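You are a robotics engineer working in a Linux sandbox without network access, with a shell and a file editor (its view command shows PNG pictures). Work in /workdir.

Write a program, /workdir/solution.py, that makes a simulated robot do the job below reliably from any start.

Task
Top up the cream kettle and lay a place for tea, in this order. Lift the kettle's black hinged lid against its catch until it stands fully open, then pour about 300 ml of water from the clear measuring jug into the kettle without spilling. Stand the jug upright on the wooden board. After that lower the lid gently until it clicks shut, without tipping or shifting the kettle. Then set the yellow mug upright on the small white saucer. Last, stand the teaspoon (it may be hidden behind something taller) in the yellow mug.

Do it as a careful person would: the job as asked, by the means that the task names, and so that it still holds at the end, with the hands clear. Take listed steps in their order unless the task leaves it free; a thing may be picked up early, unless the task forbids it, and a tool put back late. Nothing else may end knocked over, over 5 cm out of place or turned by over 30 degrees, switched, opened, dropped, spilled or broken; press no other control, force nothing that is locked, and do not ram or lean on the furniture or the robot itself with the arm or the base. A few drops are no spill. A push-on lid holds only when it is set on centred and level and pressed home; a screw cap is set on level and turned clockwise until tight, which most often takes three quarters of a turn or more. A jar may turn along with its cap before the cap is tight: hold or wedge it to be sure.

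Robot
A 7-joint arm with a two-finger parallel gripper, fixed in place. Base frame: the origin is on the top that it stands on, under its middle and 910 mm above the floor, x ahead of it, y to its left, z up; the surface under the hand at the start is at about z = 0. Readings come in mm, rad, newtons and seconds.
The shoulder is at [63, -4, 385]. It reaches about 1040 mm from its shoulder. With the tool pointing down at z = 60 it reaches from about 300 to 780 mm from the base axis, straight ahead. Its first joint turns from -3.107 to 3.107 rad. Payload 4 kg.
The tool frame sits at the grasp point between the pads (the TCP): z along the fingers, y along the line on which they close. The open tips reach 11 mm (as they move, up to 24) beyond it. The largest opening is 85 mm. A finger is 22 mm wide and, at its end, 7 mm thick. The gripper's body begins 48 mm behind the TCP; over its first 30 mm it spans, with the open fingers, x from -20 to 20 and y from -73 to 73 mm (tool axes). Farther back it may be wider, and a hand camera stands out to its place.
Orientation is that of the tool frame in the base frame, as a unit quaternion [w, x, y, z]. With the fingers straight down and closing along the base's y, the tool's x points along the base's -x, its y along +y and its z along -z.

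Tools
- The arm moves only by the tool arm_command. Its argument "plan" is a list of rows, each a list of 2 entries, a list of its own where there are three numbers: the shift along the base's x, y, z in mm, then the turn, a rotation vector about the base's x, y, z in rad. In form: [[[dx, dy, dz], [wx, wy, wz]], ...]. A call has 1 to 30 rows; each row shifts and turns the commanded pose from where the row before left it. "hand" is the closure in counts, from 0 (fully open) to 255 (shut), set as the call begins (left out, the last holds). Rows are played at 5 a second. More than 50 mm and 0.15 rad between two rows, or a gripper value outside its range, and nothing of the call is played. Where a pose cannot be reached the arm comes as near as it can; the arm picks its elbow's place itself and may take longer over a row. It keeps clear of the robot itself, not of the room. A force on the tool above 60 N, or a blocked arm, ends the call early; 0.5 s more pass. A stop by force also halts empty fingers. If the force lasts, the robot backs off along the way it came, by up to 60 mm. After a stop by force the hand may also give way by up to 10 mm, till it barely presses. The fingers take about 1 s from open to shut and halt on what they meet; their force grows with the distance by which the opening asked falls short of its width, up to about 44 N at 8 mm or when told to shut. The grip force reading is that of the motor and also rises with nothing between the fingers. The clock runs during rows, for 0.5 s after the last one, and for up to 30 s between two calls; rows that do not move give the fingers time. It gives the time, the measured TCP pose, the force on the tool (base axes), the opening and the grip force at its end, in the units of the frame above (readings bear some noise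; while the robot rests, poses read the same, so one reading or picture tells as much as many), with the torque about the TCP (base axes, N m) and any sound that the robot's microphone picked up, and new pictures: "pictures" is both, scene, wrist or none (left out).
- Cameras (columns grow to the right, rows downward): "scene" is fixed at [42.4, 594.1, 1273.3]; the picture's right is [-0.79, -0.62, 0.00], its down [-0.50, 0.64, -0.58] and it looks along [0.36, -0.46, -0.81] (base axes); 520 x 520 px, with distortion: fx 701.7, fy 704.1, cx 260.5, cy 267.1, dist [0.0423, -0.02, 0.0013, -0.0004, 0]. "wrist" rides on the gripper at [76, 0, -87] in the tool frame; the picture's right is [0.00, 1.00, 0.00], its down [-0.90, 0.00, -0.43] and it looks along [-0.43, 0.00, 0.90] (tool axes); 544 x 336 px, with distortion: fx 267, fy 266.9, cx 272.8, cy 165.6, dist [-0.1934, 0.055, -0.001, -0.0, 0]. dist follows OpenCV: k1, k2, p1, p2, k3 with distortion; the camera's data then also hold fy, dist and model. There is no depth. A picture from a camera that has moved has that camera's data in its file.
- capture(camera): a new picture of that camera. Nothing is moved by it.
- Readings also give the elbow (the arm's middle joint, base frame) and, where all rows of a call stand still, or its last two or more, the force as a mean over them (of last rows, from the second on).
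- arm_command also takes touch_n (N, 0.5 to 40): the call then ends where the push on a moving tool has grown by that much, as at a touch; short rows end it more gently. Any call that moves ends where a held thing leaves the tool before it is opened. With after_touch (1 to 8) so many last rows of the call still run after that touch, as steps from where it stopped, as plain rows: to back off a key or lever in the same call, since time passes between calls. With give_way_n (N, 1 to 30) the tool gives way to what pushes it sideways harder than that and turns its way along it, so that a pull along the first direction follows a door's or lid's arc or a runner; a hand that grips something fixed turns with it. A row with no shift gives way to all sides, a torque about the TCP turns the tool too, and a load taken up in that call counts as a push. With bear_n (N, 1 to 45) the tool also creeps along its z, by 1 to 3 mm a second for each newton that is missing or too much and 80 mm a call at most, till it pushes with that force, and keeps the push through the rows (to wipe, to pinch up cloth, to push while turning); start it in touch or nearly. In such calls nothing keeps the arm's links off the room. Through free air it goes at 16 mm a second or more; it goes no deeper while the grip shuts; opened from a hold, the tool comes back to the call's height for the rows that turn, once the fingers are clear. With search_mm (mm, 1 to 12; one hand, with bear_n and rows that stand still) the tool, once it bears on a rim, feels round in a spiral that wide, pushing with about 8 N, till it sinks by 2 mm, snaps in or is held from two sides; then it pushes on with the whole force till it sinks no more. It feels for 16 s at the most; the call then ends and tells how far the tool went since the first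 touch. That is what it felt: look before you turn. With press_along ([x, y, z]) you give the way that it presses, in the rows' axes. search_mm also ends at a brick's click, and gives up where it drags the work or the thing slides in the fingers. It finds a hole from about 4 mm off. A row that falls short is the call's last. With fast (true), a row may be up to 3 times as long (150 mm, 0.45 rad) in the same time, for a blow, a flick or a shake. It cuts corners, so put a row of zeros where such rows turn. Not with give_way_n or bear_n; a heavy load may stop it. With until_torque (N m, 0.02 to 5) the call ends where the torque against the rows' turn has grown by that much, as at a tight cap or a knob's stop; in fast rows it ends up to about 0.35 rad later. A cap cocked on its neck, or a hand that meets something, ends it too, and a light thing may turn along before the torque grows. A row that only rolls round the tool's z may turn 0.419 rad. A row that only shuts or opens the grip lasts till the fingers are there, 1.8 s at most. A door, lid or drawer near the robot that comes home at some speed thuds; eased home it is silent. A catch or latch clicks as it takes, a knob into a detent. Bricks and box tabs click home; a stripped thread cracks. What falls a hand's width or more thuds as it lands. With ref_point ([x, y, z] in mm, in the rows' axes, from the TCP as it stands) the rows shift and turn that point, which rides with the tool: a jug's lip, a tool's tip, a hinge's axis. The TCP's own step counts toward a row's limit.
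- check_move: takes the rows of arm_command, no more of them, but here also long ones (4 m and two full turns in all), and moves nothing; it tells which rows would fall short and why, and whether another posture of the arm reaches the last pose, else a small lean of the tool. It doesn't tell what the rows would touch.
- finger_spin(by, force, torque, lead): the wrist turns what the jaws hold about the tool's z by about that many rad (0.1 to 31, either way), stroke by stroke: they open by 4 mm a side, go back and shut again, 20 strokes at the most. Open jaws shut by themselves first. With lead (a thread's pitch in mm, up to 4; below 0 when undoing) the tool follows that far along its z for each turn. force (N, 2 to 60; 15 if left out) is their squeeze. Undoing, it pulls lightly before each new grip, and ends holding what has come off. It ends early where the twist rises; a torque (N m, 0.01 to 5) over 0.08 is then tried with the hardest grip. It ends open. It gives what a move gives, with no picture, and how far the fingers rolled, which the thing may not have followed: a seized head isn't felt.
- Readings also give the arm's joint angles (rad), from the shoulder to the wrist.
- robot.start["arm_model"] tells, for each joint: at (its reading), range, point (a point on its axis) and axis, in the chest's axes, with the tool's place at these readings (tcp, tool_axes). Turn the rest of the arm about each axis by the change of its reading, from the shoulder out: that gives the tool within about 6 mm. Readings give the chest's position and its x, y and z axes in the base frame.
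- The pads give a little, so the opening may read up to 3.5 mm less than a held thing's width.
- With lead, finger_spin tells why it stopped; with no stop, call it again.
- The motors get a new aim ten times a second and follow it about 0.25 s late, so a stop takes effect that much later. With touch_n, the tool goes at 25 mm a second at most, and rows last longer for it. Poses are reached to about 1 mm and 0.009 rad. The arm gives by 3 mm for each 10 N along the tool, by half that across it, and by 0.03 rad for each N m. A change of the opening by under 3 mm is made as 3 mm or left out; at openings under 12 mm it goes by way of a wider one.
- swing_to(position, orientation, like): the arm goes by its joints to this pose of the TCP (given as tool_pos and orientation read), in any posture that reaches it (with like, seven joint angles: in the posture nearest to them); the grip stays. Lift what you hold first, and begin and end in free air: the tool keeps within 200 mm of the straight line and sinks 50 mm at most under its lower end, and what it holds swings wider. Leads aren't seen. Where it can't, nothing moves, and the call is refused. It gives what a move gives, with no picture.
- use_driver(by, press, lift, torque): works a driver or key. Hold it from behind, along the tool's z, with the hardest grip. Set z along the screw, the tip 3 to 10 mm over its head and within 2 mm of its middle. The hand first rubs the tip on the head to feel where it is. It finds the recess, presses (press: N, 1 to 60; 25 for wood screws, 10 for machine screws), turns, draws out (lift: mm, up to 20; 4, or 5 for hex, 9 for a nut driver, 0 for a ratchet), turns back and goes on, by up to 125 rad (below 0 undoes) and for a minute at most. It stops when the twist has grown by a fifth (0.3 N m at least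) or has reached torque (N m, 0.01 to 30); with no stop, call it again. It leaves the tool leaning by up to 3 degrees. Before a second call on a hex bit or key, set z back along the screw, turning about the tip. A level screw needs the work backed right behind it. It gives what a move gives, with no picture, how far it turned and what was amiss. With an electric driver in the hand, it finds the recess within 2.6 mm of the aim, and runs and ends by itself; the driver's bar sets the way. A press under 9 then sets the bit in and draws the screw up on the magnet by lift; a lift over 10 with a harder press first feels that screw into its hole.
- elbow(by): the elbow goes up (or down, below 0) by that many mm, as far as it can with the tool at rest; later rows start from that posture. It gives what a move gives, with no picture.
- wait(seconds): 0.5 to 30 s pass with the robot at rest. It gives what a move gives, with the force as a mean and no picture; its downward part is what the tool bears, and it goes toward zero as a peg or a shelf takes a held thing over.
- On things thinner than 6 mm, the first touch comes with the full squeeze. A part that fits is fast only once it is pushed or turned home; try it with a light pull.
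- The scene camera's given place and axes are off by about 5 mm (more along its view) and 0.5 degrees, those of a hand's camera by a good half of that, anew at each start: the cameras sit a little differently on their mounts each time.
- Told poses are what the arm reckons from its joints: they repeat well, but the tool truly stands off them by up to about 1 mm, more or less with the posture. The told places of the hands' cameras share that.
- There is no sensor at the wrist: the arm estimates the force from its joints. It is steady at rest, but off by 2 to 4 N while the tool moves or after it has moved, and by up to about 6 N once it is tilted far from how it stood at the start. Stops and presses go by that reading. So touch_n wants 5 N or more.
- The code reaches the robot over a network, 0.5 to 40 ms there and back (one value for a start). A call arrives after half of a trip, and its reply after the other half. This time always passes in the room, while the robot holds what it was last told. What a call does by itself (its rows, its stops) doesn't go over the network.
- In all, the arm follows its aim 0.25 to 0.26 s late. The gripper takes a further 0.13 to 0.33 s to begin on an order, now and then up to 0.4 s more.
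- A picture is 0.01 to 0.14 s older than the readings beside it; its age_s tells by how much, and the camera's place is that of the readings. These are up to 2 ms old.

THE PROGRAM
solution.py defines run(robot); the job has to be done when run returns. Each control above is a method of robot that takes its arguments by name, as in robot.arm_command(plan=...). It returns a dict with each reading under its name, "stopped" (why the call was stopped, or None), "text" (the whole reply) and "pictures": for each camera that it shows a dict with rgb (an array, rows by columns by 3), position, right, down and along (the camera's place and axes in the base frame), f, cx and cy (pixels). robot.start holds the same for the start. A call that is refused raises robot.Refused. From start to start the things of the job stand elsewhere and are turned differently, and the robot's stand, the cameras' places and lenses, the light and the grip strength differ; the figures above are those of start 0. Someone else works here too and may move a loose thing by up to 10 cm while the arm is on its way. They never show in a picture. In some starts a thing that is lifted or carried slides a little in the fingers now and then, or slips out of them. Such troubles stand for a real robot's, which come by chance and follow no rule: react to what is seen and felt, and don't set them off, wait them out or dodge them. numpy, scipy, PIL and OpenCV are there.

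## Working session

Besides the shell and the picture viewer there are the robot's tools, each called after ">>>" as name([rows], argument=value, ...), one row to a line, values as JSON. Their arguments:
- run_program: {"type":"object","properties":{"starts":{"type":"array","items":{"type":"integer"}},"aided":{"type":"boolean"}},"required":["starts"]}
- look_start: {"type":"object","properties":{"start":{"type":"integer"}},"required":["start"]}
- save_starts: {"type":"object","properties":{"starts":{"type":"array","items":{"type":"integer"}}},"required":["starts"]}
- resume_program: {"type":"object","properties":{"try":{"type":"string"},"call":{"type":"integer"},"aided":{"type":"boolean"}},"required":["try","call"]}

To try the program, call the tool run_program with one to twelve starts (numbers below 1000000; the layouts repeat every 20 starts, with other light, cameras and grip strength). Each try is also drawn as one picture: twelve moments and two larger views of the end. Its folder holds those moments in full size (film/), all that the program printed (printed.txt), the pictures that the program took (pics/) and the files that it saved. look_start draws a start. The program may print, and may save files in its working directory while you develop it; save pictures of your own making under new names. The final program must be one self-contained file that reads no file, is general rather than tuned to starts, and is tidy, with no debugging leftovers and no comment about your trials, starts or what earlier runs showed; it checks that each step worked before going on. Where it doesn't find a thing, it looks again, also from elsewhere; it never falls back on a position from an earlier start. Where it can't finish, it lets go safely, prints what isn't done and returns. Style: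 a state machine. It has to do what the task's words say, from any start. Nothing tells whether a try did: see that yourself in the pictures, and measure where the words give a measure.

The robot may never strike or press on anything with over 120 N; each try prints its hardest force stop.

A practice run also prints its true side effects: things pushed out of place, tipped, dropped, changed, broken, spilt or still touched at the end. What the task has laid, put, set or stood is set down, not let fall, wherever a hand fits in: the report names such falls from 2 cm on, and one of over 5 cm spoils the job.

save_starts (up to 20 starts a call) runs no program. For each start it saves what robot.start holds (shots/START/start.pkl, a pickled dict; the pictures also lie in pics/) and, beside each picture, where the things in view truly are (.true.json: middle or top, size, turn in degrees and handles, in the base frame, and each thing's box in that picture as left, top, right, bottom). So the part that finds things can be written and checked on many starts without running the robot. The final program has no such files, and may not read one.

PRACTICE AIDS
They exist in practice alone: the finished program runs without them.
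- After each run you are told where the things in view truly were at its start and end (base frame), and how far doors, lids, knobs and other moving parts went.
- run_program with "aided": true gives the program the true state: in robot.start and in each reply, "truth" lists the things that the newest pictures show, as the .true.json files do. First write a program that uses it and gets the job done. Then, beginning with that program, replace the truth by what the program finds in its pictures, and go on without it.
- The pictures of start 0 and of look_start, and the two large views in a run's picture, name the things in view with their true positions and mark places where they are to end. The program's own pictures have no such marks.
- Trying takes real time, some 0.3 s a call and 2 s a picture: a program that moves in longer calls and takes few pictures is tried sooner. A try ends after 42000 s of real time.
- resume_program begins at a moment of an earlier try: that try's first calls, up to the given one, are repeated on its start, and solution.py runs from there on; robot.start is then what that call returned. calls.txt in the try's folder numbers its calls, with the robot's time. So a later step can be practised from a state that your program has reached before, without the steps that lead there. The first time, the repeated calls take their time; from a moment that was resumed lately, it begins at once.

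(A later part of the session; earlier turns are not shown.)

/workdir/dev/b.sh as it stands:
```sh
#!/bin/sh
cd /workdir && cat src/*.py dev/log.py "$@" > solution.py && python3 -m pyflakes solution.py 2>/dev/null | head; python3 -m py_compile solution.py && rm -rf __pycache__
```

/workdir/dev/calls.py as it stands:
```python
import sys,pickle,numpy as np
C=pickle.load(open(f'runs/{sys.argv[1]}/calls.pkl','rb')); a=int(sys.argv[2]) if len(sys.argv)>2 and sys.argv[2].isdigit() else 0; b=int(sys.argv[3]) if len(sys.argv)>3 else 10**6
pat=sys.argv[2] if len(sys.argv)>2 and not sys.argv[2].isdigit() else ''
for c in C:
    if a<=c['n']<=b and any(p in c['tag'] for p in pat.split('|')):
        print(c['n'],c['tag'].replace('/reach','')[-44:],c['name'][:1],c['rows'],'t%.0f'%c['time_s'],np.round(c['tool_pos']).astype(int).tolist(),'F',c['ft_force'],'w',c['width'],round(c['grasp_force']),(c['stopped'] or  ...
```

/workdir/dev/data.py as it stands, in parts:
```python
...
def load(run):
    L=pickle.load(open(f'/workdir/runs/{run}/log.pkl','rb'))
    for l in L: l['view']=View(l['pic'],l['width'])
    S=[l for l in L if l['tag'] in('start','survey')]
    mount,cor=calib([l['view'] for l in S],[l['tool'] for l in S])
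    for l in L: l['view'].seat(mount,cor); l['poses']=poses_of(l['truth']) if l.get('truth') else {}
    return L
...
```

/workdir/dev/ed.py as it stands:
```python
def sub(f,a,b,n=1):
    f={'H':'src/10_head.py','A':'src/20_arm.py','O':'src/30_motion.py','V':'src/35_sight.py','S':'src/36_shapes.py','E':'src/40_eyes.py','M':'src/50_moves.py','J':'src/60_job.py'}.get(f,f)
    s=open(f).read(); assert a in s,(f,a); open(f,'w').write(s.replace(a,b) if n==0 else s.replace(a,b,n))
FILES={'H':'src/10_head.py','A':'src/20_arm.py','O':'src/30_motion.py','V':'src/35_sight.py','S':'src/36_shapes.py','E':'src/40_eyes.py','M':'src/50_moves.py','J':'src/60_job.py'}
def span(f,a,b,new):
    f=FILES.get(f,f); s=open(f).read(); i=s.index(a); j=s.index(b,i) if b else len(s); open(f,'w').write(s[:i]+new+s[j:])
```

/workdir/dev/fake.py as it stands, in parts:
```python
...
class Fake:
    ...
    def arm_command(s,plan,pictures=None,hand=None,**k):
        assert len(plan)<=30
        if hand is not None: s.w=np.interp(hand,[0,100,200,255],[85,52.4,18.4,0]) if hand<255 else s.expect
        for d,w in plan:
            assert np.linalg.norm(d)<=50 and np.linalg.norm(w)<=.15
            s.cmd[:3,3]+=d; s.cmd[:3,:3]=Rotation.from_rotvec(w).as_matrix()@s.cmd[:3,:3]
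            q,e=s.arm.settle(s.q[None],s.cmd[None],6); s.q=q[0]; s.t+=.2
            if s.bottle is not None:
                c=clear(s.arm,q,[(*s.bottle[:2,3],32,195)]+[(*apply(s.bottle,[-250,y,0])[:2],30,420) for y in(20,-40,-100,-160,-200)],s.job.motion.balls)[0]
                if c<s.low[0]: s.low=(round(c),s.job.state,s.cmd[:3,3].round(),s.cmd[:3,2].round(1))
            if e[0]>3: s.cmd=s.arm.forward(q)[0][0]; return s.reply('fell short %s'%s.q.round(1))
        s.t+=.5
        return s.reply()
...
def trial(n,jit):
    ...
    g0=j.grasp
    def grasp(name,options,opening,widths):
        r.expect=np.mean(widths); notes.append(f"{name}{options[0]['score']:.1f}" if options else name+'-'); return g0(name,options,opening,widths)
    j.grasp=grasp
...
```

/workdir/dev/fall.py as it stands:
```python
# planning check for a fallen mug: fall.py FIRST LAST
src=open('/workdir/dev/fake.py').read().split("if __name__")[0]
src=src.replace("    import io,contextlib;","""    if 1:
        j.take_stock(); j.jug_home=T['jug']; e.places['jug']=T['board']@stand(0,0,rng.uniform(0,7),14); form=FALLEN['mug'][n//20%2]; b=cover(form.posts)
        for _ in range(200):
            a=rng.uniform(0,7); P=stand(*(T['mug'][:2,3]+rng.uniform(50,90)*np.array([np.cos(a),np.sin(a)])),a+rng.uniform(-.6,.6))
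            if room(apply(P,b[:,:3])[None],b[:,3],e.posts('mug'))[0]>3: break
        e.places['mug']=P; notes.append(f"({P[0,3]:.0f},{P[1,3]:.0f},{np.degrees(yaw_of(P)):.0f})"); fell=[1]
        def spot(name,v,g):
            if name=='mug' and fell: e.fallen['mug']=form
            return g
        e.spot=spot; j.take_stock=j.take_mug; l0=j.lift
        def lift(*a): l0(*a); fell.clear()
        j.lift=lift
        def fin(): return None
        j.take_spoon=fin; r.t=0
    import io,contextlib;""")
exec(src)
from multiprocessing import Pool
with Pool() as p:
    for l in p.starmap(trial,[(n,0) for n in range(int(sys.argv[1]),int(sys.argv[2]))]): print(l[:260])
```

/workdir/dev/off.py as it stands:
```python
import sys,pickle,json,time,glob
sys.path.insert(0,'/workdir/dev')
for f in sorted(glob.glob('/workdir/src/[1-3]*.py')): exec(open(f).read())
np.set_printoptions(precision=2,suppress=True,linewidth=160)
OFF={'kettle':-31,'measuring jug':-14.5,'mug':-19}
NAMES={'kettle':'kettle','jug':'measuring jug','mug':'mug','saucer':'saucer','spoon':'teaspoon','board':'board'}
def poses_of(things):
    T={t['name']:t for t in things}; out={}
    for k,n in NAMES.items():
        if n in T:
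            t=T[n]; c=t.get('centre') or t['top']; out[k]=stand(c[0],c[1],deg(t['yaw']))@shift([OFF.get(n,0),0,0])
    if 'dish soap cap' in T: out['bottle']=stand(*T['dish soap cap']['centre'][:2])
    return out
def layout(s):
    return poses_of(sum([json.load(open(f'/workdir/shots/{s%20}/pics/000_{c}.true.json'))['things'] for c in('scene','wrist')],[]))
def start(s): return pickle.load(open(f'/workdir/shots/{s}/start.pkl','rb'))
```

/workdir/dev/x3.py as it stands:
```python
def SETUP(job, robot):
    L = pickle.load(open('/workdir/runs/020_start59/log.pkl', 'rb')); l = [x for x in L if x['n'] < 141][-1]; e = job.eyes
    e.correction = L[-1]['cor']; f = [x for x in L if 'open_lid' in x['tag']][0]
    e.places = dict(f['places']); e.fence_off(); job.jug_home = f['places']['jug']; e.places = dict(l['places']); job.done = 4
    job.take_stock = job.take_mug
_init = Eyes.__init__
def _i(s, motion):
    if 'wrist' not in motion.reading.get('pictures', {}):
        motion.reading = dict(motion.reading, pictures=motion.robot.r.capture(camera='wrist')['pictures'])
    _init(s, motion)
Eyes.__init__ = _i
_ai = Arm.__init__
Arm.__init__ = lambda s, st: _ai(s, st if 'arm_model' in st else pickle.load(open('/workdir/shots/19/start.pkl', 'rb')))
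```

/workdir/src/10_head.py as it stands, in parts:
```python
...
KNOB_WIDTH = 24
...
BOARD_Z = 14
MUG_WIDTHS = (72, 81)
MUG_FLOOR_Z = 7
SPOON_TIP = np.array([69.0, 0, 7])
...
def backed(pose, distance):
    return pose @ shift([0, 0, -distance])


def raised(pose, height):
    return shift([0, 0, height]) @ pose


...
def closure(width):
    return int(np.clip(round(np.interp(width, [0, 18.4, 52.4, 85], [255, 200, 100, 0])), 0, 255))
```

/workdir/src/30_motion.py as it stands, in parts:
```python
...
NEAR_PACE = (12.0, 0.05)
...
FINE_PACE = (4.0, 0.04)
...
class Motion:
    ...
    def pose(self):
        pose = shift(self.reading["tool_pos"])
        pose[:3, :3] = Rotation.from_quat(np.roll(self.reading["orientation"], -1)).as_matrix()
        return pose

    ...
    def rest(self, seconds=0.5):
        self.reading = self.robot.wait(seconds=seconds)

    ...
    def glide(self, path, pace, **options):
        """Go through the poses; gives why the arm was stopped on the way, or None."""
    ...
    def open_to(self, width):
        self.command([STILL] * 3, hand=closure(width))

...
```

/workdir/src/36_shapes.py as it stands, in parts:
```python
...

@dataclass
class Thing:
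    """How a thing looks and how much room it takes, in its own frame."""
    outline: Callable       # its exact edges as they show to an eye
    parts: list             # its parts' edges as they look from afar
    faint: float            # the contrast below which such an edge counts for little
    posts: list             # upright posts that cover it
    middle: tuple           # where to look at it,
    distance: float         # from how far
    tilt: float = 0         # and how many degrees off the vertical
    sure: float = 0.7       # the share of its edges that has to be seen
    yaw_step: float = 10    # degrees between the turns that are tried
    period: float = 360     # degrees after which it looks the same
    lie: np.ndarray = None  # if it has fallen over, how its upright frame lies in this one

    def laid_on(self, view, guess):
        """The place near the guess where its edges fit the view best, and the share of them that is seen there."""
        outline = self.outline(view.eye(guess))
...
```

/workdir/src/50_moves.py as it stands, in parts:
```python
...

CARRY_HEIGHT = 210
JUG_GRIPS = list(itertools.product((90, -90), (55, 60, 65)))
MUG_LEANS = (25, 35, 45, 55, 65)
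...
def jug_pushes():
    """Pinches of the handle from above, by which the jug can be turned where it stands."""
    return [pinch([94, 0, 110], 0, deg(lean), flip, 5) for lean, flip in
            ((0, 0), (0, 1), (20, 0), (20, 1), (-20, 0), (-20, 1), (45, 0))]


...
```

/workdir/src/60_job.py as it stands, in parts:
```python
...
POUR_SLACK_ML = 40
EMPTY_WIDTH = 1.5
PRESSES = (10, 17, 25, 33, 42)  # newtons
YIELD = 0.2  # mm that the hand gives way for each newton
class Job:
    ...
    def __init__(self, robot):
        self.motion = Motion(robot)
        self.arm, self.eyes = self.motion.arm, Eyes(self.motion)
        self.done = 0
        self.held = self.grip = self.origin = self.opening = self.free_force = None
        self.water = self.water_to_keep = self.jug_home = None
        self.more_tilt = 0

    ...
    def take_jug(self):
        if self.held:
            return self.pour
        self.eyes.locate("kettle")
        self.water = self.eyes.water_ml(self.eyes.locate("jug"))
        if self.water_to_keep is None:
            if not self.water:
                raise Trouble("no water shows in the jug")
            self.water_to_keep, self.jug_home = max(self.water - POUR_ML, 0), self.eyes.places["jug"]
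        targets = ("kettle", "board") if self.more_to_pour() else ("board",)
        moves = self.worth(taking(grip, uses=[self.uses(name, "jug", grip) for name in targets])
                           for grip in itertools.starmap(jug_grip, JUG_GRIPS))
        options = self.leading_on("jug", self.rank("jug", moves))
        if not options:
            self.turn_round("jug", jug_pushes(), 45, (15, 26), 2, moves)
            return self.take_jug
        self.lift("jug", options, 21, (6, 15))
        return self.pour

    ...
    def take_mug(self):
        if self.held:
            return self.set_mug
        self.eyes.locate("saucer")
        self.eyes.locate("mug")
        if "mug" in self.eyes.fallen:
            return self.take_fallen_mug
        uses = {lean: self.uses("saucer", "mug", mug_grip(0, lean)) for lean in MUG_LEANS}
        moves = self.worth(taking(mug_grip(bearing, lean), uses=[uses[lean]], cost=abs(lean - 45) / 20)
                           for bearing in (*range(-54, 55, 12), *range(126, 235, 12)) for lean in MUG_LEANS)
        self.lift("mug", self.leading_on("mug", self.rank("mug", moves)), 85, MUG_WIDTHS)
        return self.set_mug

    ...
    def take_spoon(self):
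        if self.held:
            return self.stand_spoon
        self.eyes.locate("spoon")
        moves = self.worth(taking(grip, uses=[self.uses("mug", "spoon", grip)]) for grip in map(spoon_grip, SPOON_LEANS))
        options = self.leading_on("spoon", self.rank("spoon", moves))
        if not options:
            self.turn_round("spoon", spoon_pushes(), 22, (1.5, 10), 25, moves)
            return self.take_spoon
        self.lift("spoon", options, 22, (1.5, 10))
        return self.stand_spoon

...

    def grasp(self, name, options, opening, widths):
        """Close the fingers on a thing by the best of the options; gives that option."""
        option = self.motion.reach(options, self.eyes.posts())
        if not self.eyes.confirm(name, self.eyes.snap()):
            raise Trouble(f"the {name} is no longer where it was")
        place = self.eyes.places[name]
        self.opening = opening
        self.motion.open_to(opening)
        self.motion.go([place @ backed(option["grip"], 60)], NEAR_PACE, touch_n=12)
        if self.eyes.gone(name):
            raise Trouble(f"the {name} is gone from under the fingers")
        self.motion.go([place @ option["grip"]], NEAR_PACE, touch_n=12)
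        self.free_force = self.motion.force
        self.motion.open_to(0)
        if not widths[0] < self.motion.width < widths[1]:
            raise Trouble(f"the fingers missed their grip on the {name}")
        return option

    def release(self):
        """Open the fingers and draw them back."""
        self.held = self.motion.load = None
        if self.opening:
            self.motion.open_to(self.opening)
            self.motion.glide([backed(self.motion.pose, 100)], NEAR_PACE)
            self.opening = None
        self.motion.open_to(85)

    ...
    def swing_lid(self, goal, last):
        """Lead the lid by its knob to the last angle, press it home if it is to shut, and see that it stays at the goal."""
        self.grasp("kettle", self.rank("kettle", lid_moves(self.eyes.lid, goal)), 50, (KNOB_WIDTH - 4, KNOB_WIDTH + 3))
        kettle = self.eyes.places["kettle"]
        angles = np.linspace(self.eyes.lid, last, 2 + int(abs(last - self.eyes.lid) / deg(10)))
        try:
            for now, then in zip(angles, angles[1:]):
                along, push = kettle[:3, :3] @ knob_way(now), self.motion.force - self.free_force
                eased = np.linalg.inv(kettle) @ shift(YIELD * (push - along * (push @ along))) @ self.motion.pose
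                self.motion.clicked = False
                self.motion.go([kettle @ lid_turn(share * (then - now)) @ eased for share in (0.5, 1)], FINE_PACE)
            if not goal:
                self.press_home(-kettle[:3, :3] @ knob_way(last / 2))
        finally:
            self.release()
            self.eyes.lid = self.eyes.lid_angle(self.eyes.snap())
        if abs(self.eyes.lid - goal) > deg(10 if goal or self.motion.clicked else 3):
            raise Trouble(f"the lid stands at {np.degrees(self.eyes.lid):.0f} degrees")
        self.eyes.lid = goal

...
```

View /workdir/runs/021_start59/film.png

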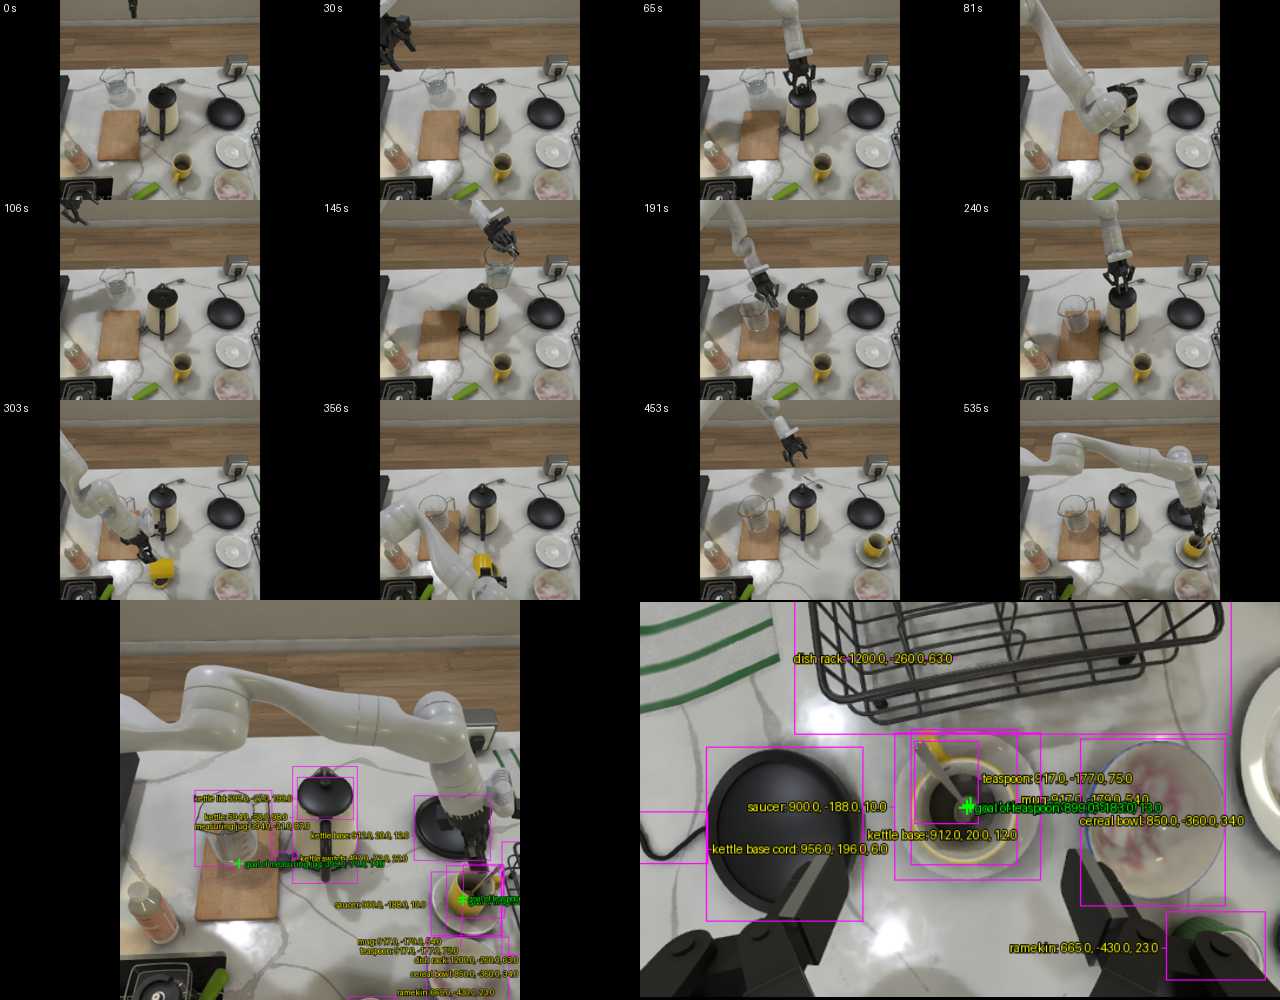

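```bash
cd /workdir && export OMP_NUM_THREADS=1 OPENBLAS_NUM_THREADS=1; python3 dev/calls.py 021_start59 'fallen|set_mug' | cut -c1-170; python3 dev/lg.py 'fallen|set_mug|check_mug' 3 021_start59; cp view/a.png view/b.png; python3 dev/lg.py '133|137|140|151|154' 3 020_start59;
```

```text
11 _fallen_mug/locate:mug/look/view_from/travel a 4 t306 [551, -264, 240] F [1.7, 1.0, 1.3] w 85.3 0  
14 e_fallen_mug/turn_round:mug/grasp:mug/travel a 30 t314 [572, -262, 312] F [0.8, 0.2, 1.1] w 85.3 0  
15 e_fallen_mug/turn_round:mug/grasp:mug/travel a 28 t320 [584, -262, 146] F [2.5, 0.9, 1.9] w 85.3 0  
17 _fallen_mug/turn_round:mug/grasp:mug/open_to a 3 t321 [584, -262, 146] F [2.5, 1.0, 1.7] w 85.3 0  
18 take_fallen_mug/turn_round:mug/grasp:mug a 4 t323 [582, -263, 106] F [2.0, 3.2, 3.0] w 85.3 0  
20 take_fallen_mug/turn_round:mug/grasp:mug a 5 t326 [583, -263, 46] F [-0.3, 1.8, 3.0] w 85.3 0  
21 _fallen_mug/turn_round:mug/grasp:mug/open_to a 3 t328 [583, -263, 46] F [-0.8, 2.5, 4.1] w 78.5 34  
22 take_fallen_mug/turn_round:mug a 30 t335 [585, -264, 57] F [-0.3, 2.0, -2.5] w 78.5 34  
23 take_fallen_mug/turn_round:mug a 5 t336 [586, -263, 46] F [0.2, 0.6, 0.2] w 78.5 34  
24 ke_fallen_mug/turn_round:mug/release/open_to a 3 t338 [586, -263, 46] F [0.1, 0.6, 2.2] w 85.3 0  
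25 take_fallen_mug/turn_round:mug/release a 9 t340 [585, -263, 146] F [1.0, 1.4, 1.6] w 85.3 0  
26 ke_fallen_mug/turn_round:mug/release/open_to a 3 t341 [586, -263, 146] F [0.9, 1.2, 1.5] w 85.3 0  
28 _fallen_mug/locate:mug/look/view_from/travel a 18 t346 [567, -237, 241] F [0.4, 1.9, 1.4] w 85.3 0  
30 take_fallen_mug/lift:mug/grasp:mug/travel a 6 t349 [586, -233, 436] F [-1.0, 1.8, 0.0] w 85.3 0  
31 e_fallen_mug/lift:mug/grasp:mug/travel/swing s 0 t353 [624, -375, 427] F [-0.5, -0.3, -0.7] w 85.3 0  
32 take_fallen_mug/lift:mug/grasp:mug/travel a 11 t356 [590, -342, 135] F [2.3, 2.5, 2.0] w 85.3 0  
34 take_fallen_mug/lift:mug/grasp:mug/open_to a 3 t357 [589, -342, 135] F [2.3, 2.5, 1.9] w 85.3 0  
35 take_fallen_mug/lift:mug/grasp:mug a 4 t359 [588, -323, 100] F [0.9, 1.5, 1.4] w 85.3 0  
37 take_fallen_mug/lift:mug/grasp:mug a 6 t362 [587, -292, 46] F [0.5, 2.0, 3.6] w 85.3 0  
38 take_fallen_mug/lift:mug/grasp:mug/open_to a 3 t364 [587, -293, 46] F [0.2, 2.7, 2.5] w 79.2 34  
39 take_fallen_mug/lift:mug a 4 t365 [588, -294, 59] F [1.6, 2.9, -4.0] w 79.2 34  
40 take_fallen_mug/lift:mug a 17 t369 [588, -293, 256] F [1.3, 2.0, -2.6] w 79.2 34  
43 g:saucer/recheck:saucer/peek/view_from/carry a 16 t373 [815, -242, 265] F [-0.2, 3.0, -2.4] w 79.2 34  
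46 set_mug/set_down:saucer/bring:saucer/carry a 30 t380 [863, -199, 301] F [1.1, 2.8, -2.5] w 79.2 33  
47 set_mug/set_down:saucer/bring:saucer/carry a 2 t381 [897, -180, 294] F [-0.4, 2.1, -1.2] w 79.2 34  
49 set_mug/set_down:saucer/lower a 17 t390 [897, -180, 94] F [1.1, 2.2, 0.1] w 79.2 34  
50 set_mug/set_down:saucer/lower a 16 t393 [898, -180, 86] F [-1.1, 1.7, 2.1] w 79.2 34 stopped in row 13: the force on the tool changed by as much as was ask 
51 et_mug/set_down:saucer/lower/release/open_to a 3 t395 [897, -179, 86] F [-1.0, 1.8, 0.9] w 85.3 0  
52 set_mug/set_down:saucer/lower/release a 9 t397 [842, -118, 140] F [2.0, 2.5, 0.6] w 85.3 0  
53 et_mug/set_down:saucer/lower/release/open_to a 3 t398 [842, -118, 140] F [2.2, 2.2, 0.9] w 85.3 0  
021_start59 41 grip_on mug [ 1.5 -2.  -1.2 -1.  -1.1  1.6] {} est [ 605. -264.  239.] 89.2
021_start59 48 grip_on mug [ 2.  -2.4 -0.3 -1.4 -1.5 -2.6] {} est [ 923. -183.  264.] 2.3
```

View /workdir/view/b.png

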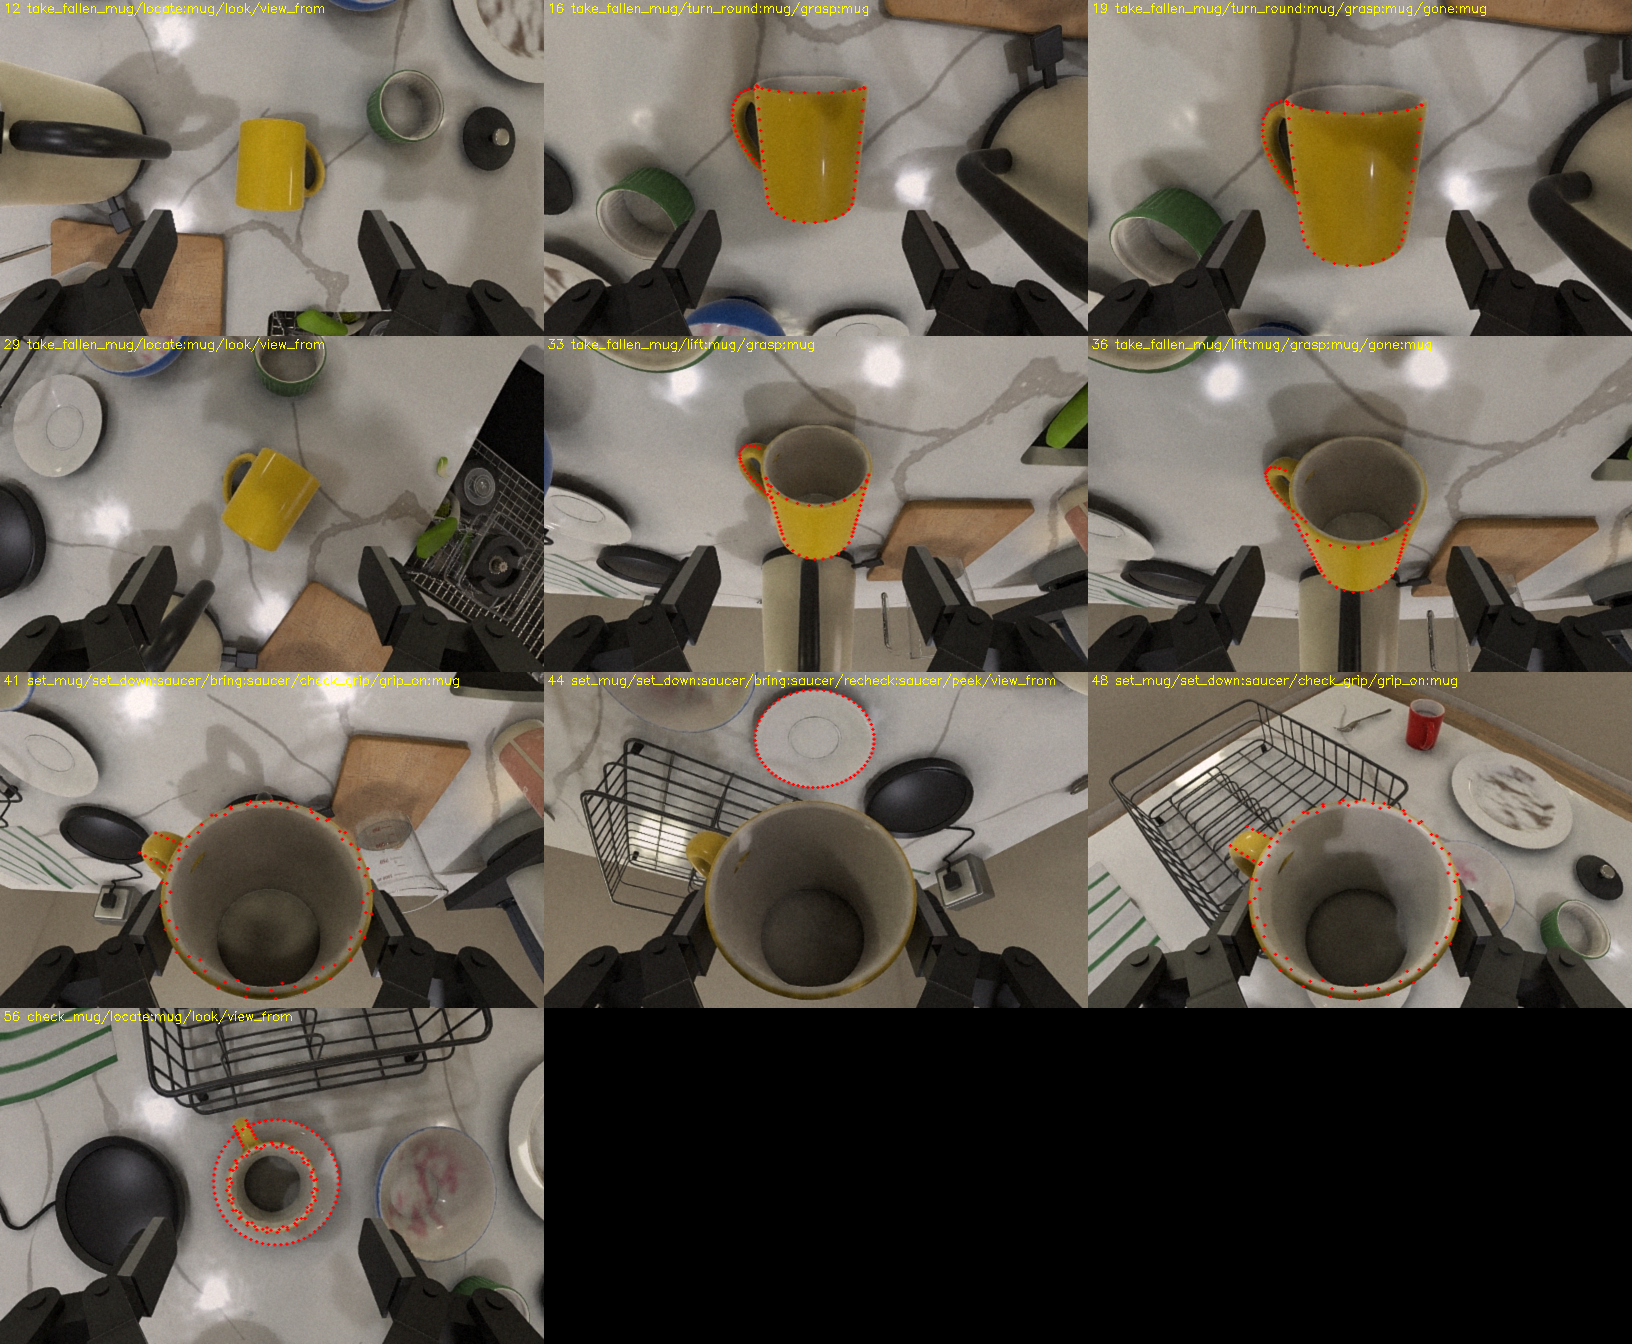

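View /workdir/view/a.png

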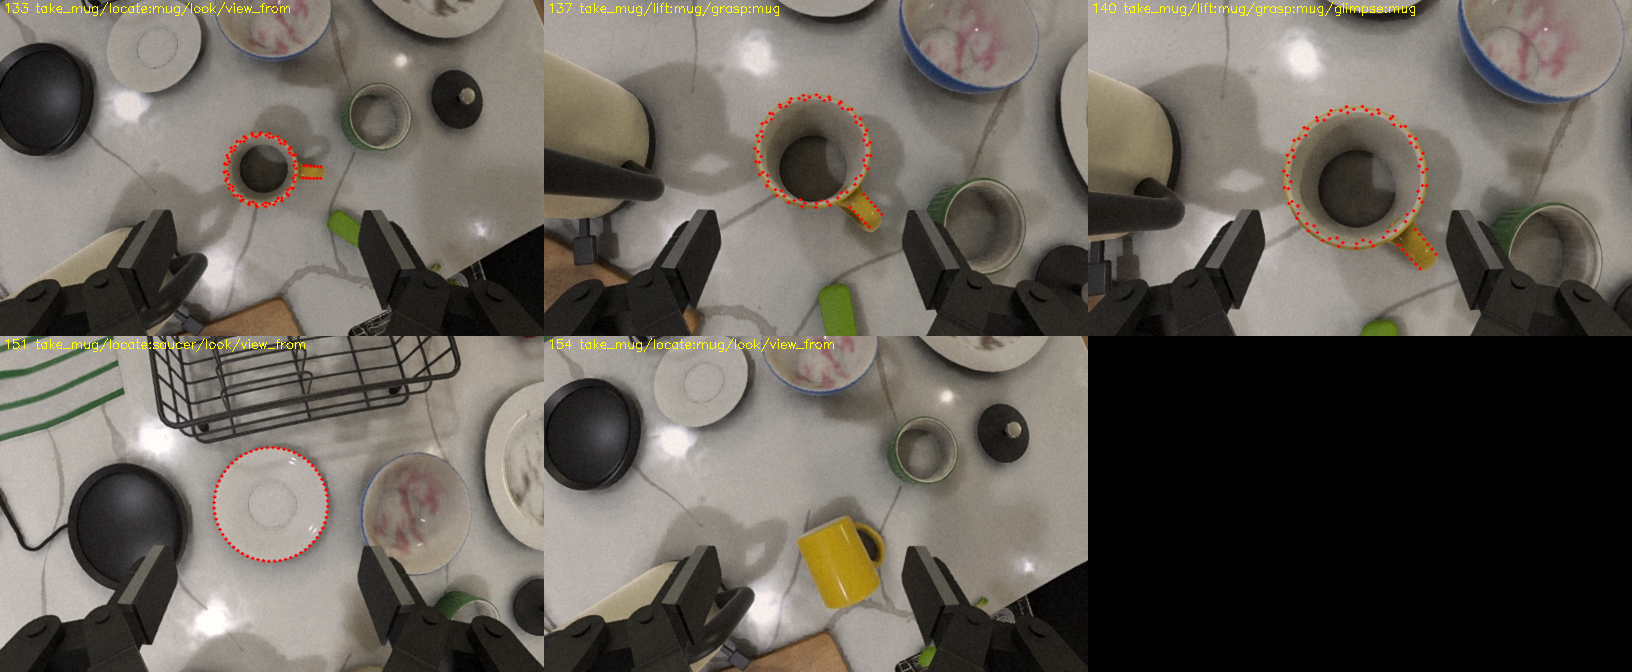

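```bash
cd /workdir; cat > dev/x4.py <<'E'
def SETUP(job, robot):
    m = job.motion
    def main():
        m.open_to(ASK); print(m.width, m.reading['grasp_force']); p = m.pose
        print(m.glide([raised(p, 12)], FINE_PACE), m.glide([raised(p, 210)], NEAR_PACE), m.pose[:3, 3].round(), m.width); m.rest(2)
    job.run = main
ASK = 70
E
sed -n '/^_init/,$p' dev/x3.py >> dev/x4.py; sh dev/b.sh dev/x4.py
```

```text
(no output)
```

>>> resume_program(try="020_start59", call=141)

```text
start 59: the program ran to its end; ended at 285 s after 5 calls; force stops 0; side effects: mug yellow was dropped, not set down; mug was let fall 5 cm into its place; picture: runs/022_start59/film.png
truly, at the start (base frame, mm): kettle lid middle [594.0, -20.0, 199.0], turned to -0.0 degrees (shut 0.0, open 82.0); measuring jug middle [380.0, 176.0, 73.0], turned 21.0 degrees; kettle middle [593.0, -48.0, 98.0], turned -92.0 degrees; board top [395.0, -79.0, 14.0], turned -90.0 degrees; mug middle [657.0, -278.0, 48.0], turned -117.0 degrees; saucer top [900.0, -188.0, 6.0], turned 179.0 degrees; teaspoon middle [664.0, 235.0, 7.0], turned 13.0 degrees; mug yellow top [665.0, -262.0, 7.0], turned -117.0 degrees
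truly, at the end (base frame, mm): kettle lid middle [595.0, -22.0, 199.0], turned to -0.0 degrees (shut 0.0, open 82.0); measuring jug middle [394.0, -21.0, 87.0], turned 33.0 degrees; kettle middle [594.0, -50.0, 98.0], turned -91.0 degrees; mug middle [664.0, -281.0, 48.0], turned -97.0 degrees; saucer top [900.0, -188.0, 6.0], turned 179.0 degrees; teaspoon middle [664.0, 235.0, 7.0], turned 13.0 degrees; mug yellow top [666.0, -263.0, 7.0], turned -97.0 degrees; ramekin middle [665.0, -430.0, 23.0], turned 0.0 degrees; cereal bowl middle [850.0, -360.0, 34.0], turned 0.0 degrees; saucer middle [900.0, -188.0, 10.0], turned 179.0 degrees; kettle switch middle [497.0, -72.0, 22.0], turned to 0.0 degrees (shut 0.0, open 14.0); dish brush middle [418.0, -397.0, -22.0], turned 32.0 degrees; sink stopper middle [640.0, -580.0, 17.0], turned 0.0 degrees; wooden board middle [395.0, -79.0, 7.0], turned -90.0 degrees; kettle base middle [912.0, 20.0, 12.0], turned 0.0 degrees; dish soap cap middle [243.0, -224.0, 183.0], turned -110.0 degrees
truly, parts that move: kettle lid turns from 0 (shut) to 82 (open) degrees: -0 at the start, -0 to 82 on the way, -0 at the end; kettle switch turns from 0 (shut) to 14 (open) degrees: -0 at the start, -0 to -0 on the way, 0 at the end
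79.2 28.3
None stopped in row 7: the held thing left the tool; the commanded pose is now the measured one [ 667. -261.  172.] 70.6
glance []
done 0 t 284.8 ml [] lid []
```

```bash
cd /workdir && export OMP_NUM_THREADS=1 OPENBLAS_NUM_THREADS=1; cat > /tmp/e6.py <<'E'
exec(open('dev/ed.py').read())
sub('H','MUG_WIDTHS = (72, 81)\n','')
sub('M','''CARRY_HEIGHT = 210
''','''@dataclass
class Jaws:
    """The openings of the fingers for a grip."""
    wide: float     # on the way in and out
    tight: float    # as asked for when they close
    least: float    # between these two while they hold the thing
    most: float


KNOB_JAWS = Jaws(50, 0, 20, 27)
JUG_JAWS = Jaws(21, 0, 5, 15)
JUG_PUSH_JAWS = Jaws(45, 0, 15, 26)
MUG_JAWS = Jaws(85, 69, 73, 81)  # fingers that went on closing would flick a slipping mug aside
SPOON_JAWS = Jaws(22, 0, 1.5, 10)

CARRY_HEIGHT = 210
''')
sub('M','''thing.

@dataclass''','''thing.


@dataclass''')
sub('J','EMPTY_WIDTH = 1.5\n','')
sub('J','self.origin = self.opening = self.free_force','self.origin = self.jaws = self.free_force')
sub('J','jug_pushes(), 45, (15, 26), 2','jug_pushes(), JUG_PUSH_JAWS, 2')
sub('J','options, 21, (6, 15))','options, JUG_JAWS)')
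sub('J','85, MUG_WIDTHS','MUG_JAWS',0)
sub('J','22, (1.5, 10)','SPOON_JAWS',0)
sub('J','50, (KNOB_WIDTH - 4, KNOB_WIDTH + 3)','KNOB_JAWS')
sub('J','opening, widths','jaws',0)
sub('J','''        self.opening = opening
        self.motion.open_to(opening)
''','''        self.jaws = jaws
        self.motion.open_to(jaws.wide)
''')
sub('J','''        self.motion.open_to(0)
        if not widths[0] < self.motion.width < widths[1]:''','''        self.motion.open_to(jaws.tight)
        if not jaws.least < self.motion.width < jaws.most:''')
sub('J','''        if self.opening:
            self.motion.open_to(self.opening)
            self.motion.glide([backed(self.motion.pose, 100)], NEAR_PACE)
            self.opening = None
''','''        if self.jaws:
            self.motion.open_to(self.jaws.wide)
            self.motion.glide([backed(self.motion.pose, 100)], NEAR_PACE)
            self.jaws = None
''')
sub('J','EMPTY_WIDTH','self.jaws.least',0)
sub('dev/fake.py','def grasp(name,options,opening,widths):','def grasp(name,options,jaws):')
sub('dev/fake.py','r.expect=np.mean(widths)','r.expect=(jaws.least+jaws.most)/2')
sub('dev/fake.py','g0(name,options,opening,widths)','g0(name,options,jaws)')
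sub('dev/fake.py','if hand<255 else s.expect','if hand<255 and hand!=closure(69) else s.expect')
E
python3 /tmp/e6.py; python3 - <<'E'
import pickle,os
for run in sorted(os.listdir('runs')):
    if run<'015' or not os.path.exists(f'runs/{run}/calls.pkl'): continue
    C=pickle.load(open(f'runs/{run}/calls.pkl','rb'))
    def rng(p): 
        w=[c['width'] for c in C if c['tag'].startswith(p) and 'release' not in c['tag']]; return (min(w),max(w)) if w else None
    print(run[4:],rng(('pour','stand_jug')),rng('set_mug'),rng('stand_spoon'),end=' | ')
E
python3 dev/fake.py 0 3; python3 dev/fall.py 1 3; sh dev/b.sh
```

```text
start0 (9.7, 10.1) (78.1, 78.1) (7.2, 7.2) | start12 (9.6, 10.0) (78.4, 78.4) (7.6, 7.6) | start21 (9.7, 10.0) None None | start23 (9.7, 10.0) (77.2, 77.2) (7.6, 7.6) | start27 None None None | start31 (9.5, 10.1) None None | start41 (9.6, 9.6) (79.0, 79.0) (7.8, 7.8) | start43 (9.7, 10.0) (78.3, 78.3) (7.6, 7.6) | start47 (9.5, 10.1) (78.8, 78.8) (7.6, 7.6) | start51 (9.6, 10.1) None None | start40 (9.7, 10.1) (77.7, 77.7) (7.6, 7.6) | start42 (9.6, 9.9) (77.5, 77.5) (2.9, 7.5) | start52 (9.5, 10.1) (78.1, 78.7) (7.3, 7.3) | start54 (9.7, 9.7) (77.5, 78.8) (7.6, 7.6) | start55 (9.6, 10.0) (77.2, 77.2) (7.6, 7.6) | start71 (9.6, 9.9) (79.2, 79.2) (7.6, 7.6) | start44 (9.7, 9.9) (77.6, 78.0) (7.6, 7.6) | start45 (9.6, 9.9) (77.1, 77.1) (7.0, 7.0) | start46 (9.6, 10.0) (79.2, 79.2) (7.8, 7.8) | start48 (9.5, 9.5) (78.7, 78.7) (7.6, 7.6) | start49 (9.8, 10.1) (77.6, 77.6) (7.0, 7.0) | start62 (9.5, 10.0) (78.0, 78.4) (7.7, 7.7) | start50 None None None | start53 (9.6, 9.6) (77.6, 77.6) (7.6, 7.6) | start56 (9.6, 9.9) (77.7, 77.7) (7.5, 7.5) | start57 (9.6, 9.6) (78.9, 78.9) (7.3, 7.3) | start58 (9.6, 9.9) (77.7, 78.0) (7.5, 7.5) | start59 (9.7, 9.7) None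 None | start59 None (79.2, 79.2) (7.2, 7.6) | start59 None None None | 0 done 6 t384 cpu16 sw6 bottle kettle3.9 jug10.2 jug5.6 kettle3.9 mug7.1 spoon12.0 spoon7.6 
1 done 6 t384 cpu16 sw5 bottle kettle3.1 jug11.9 jug7.4 kettle3.7 mug7.6 spoon12.0 spoon7.7 
2 done 6 t350 cpu14 sw6 bottle(34, 'stand_jug', array([ 503., -446.,  334.]), array([ 0.6,  0.6, -0.6])) kettle3.1 jug6.1 kettle3.9 mug7.6 spoon6.5 
1 done 5 t93 cpu5 sw2 bottle (666,-158,148) mug11.0 mug5.6 
2 done 5 t103 cpu6 sw3 bottle (695,-196,92) mug11.2 mug6.9 
```

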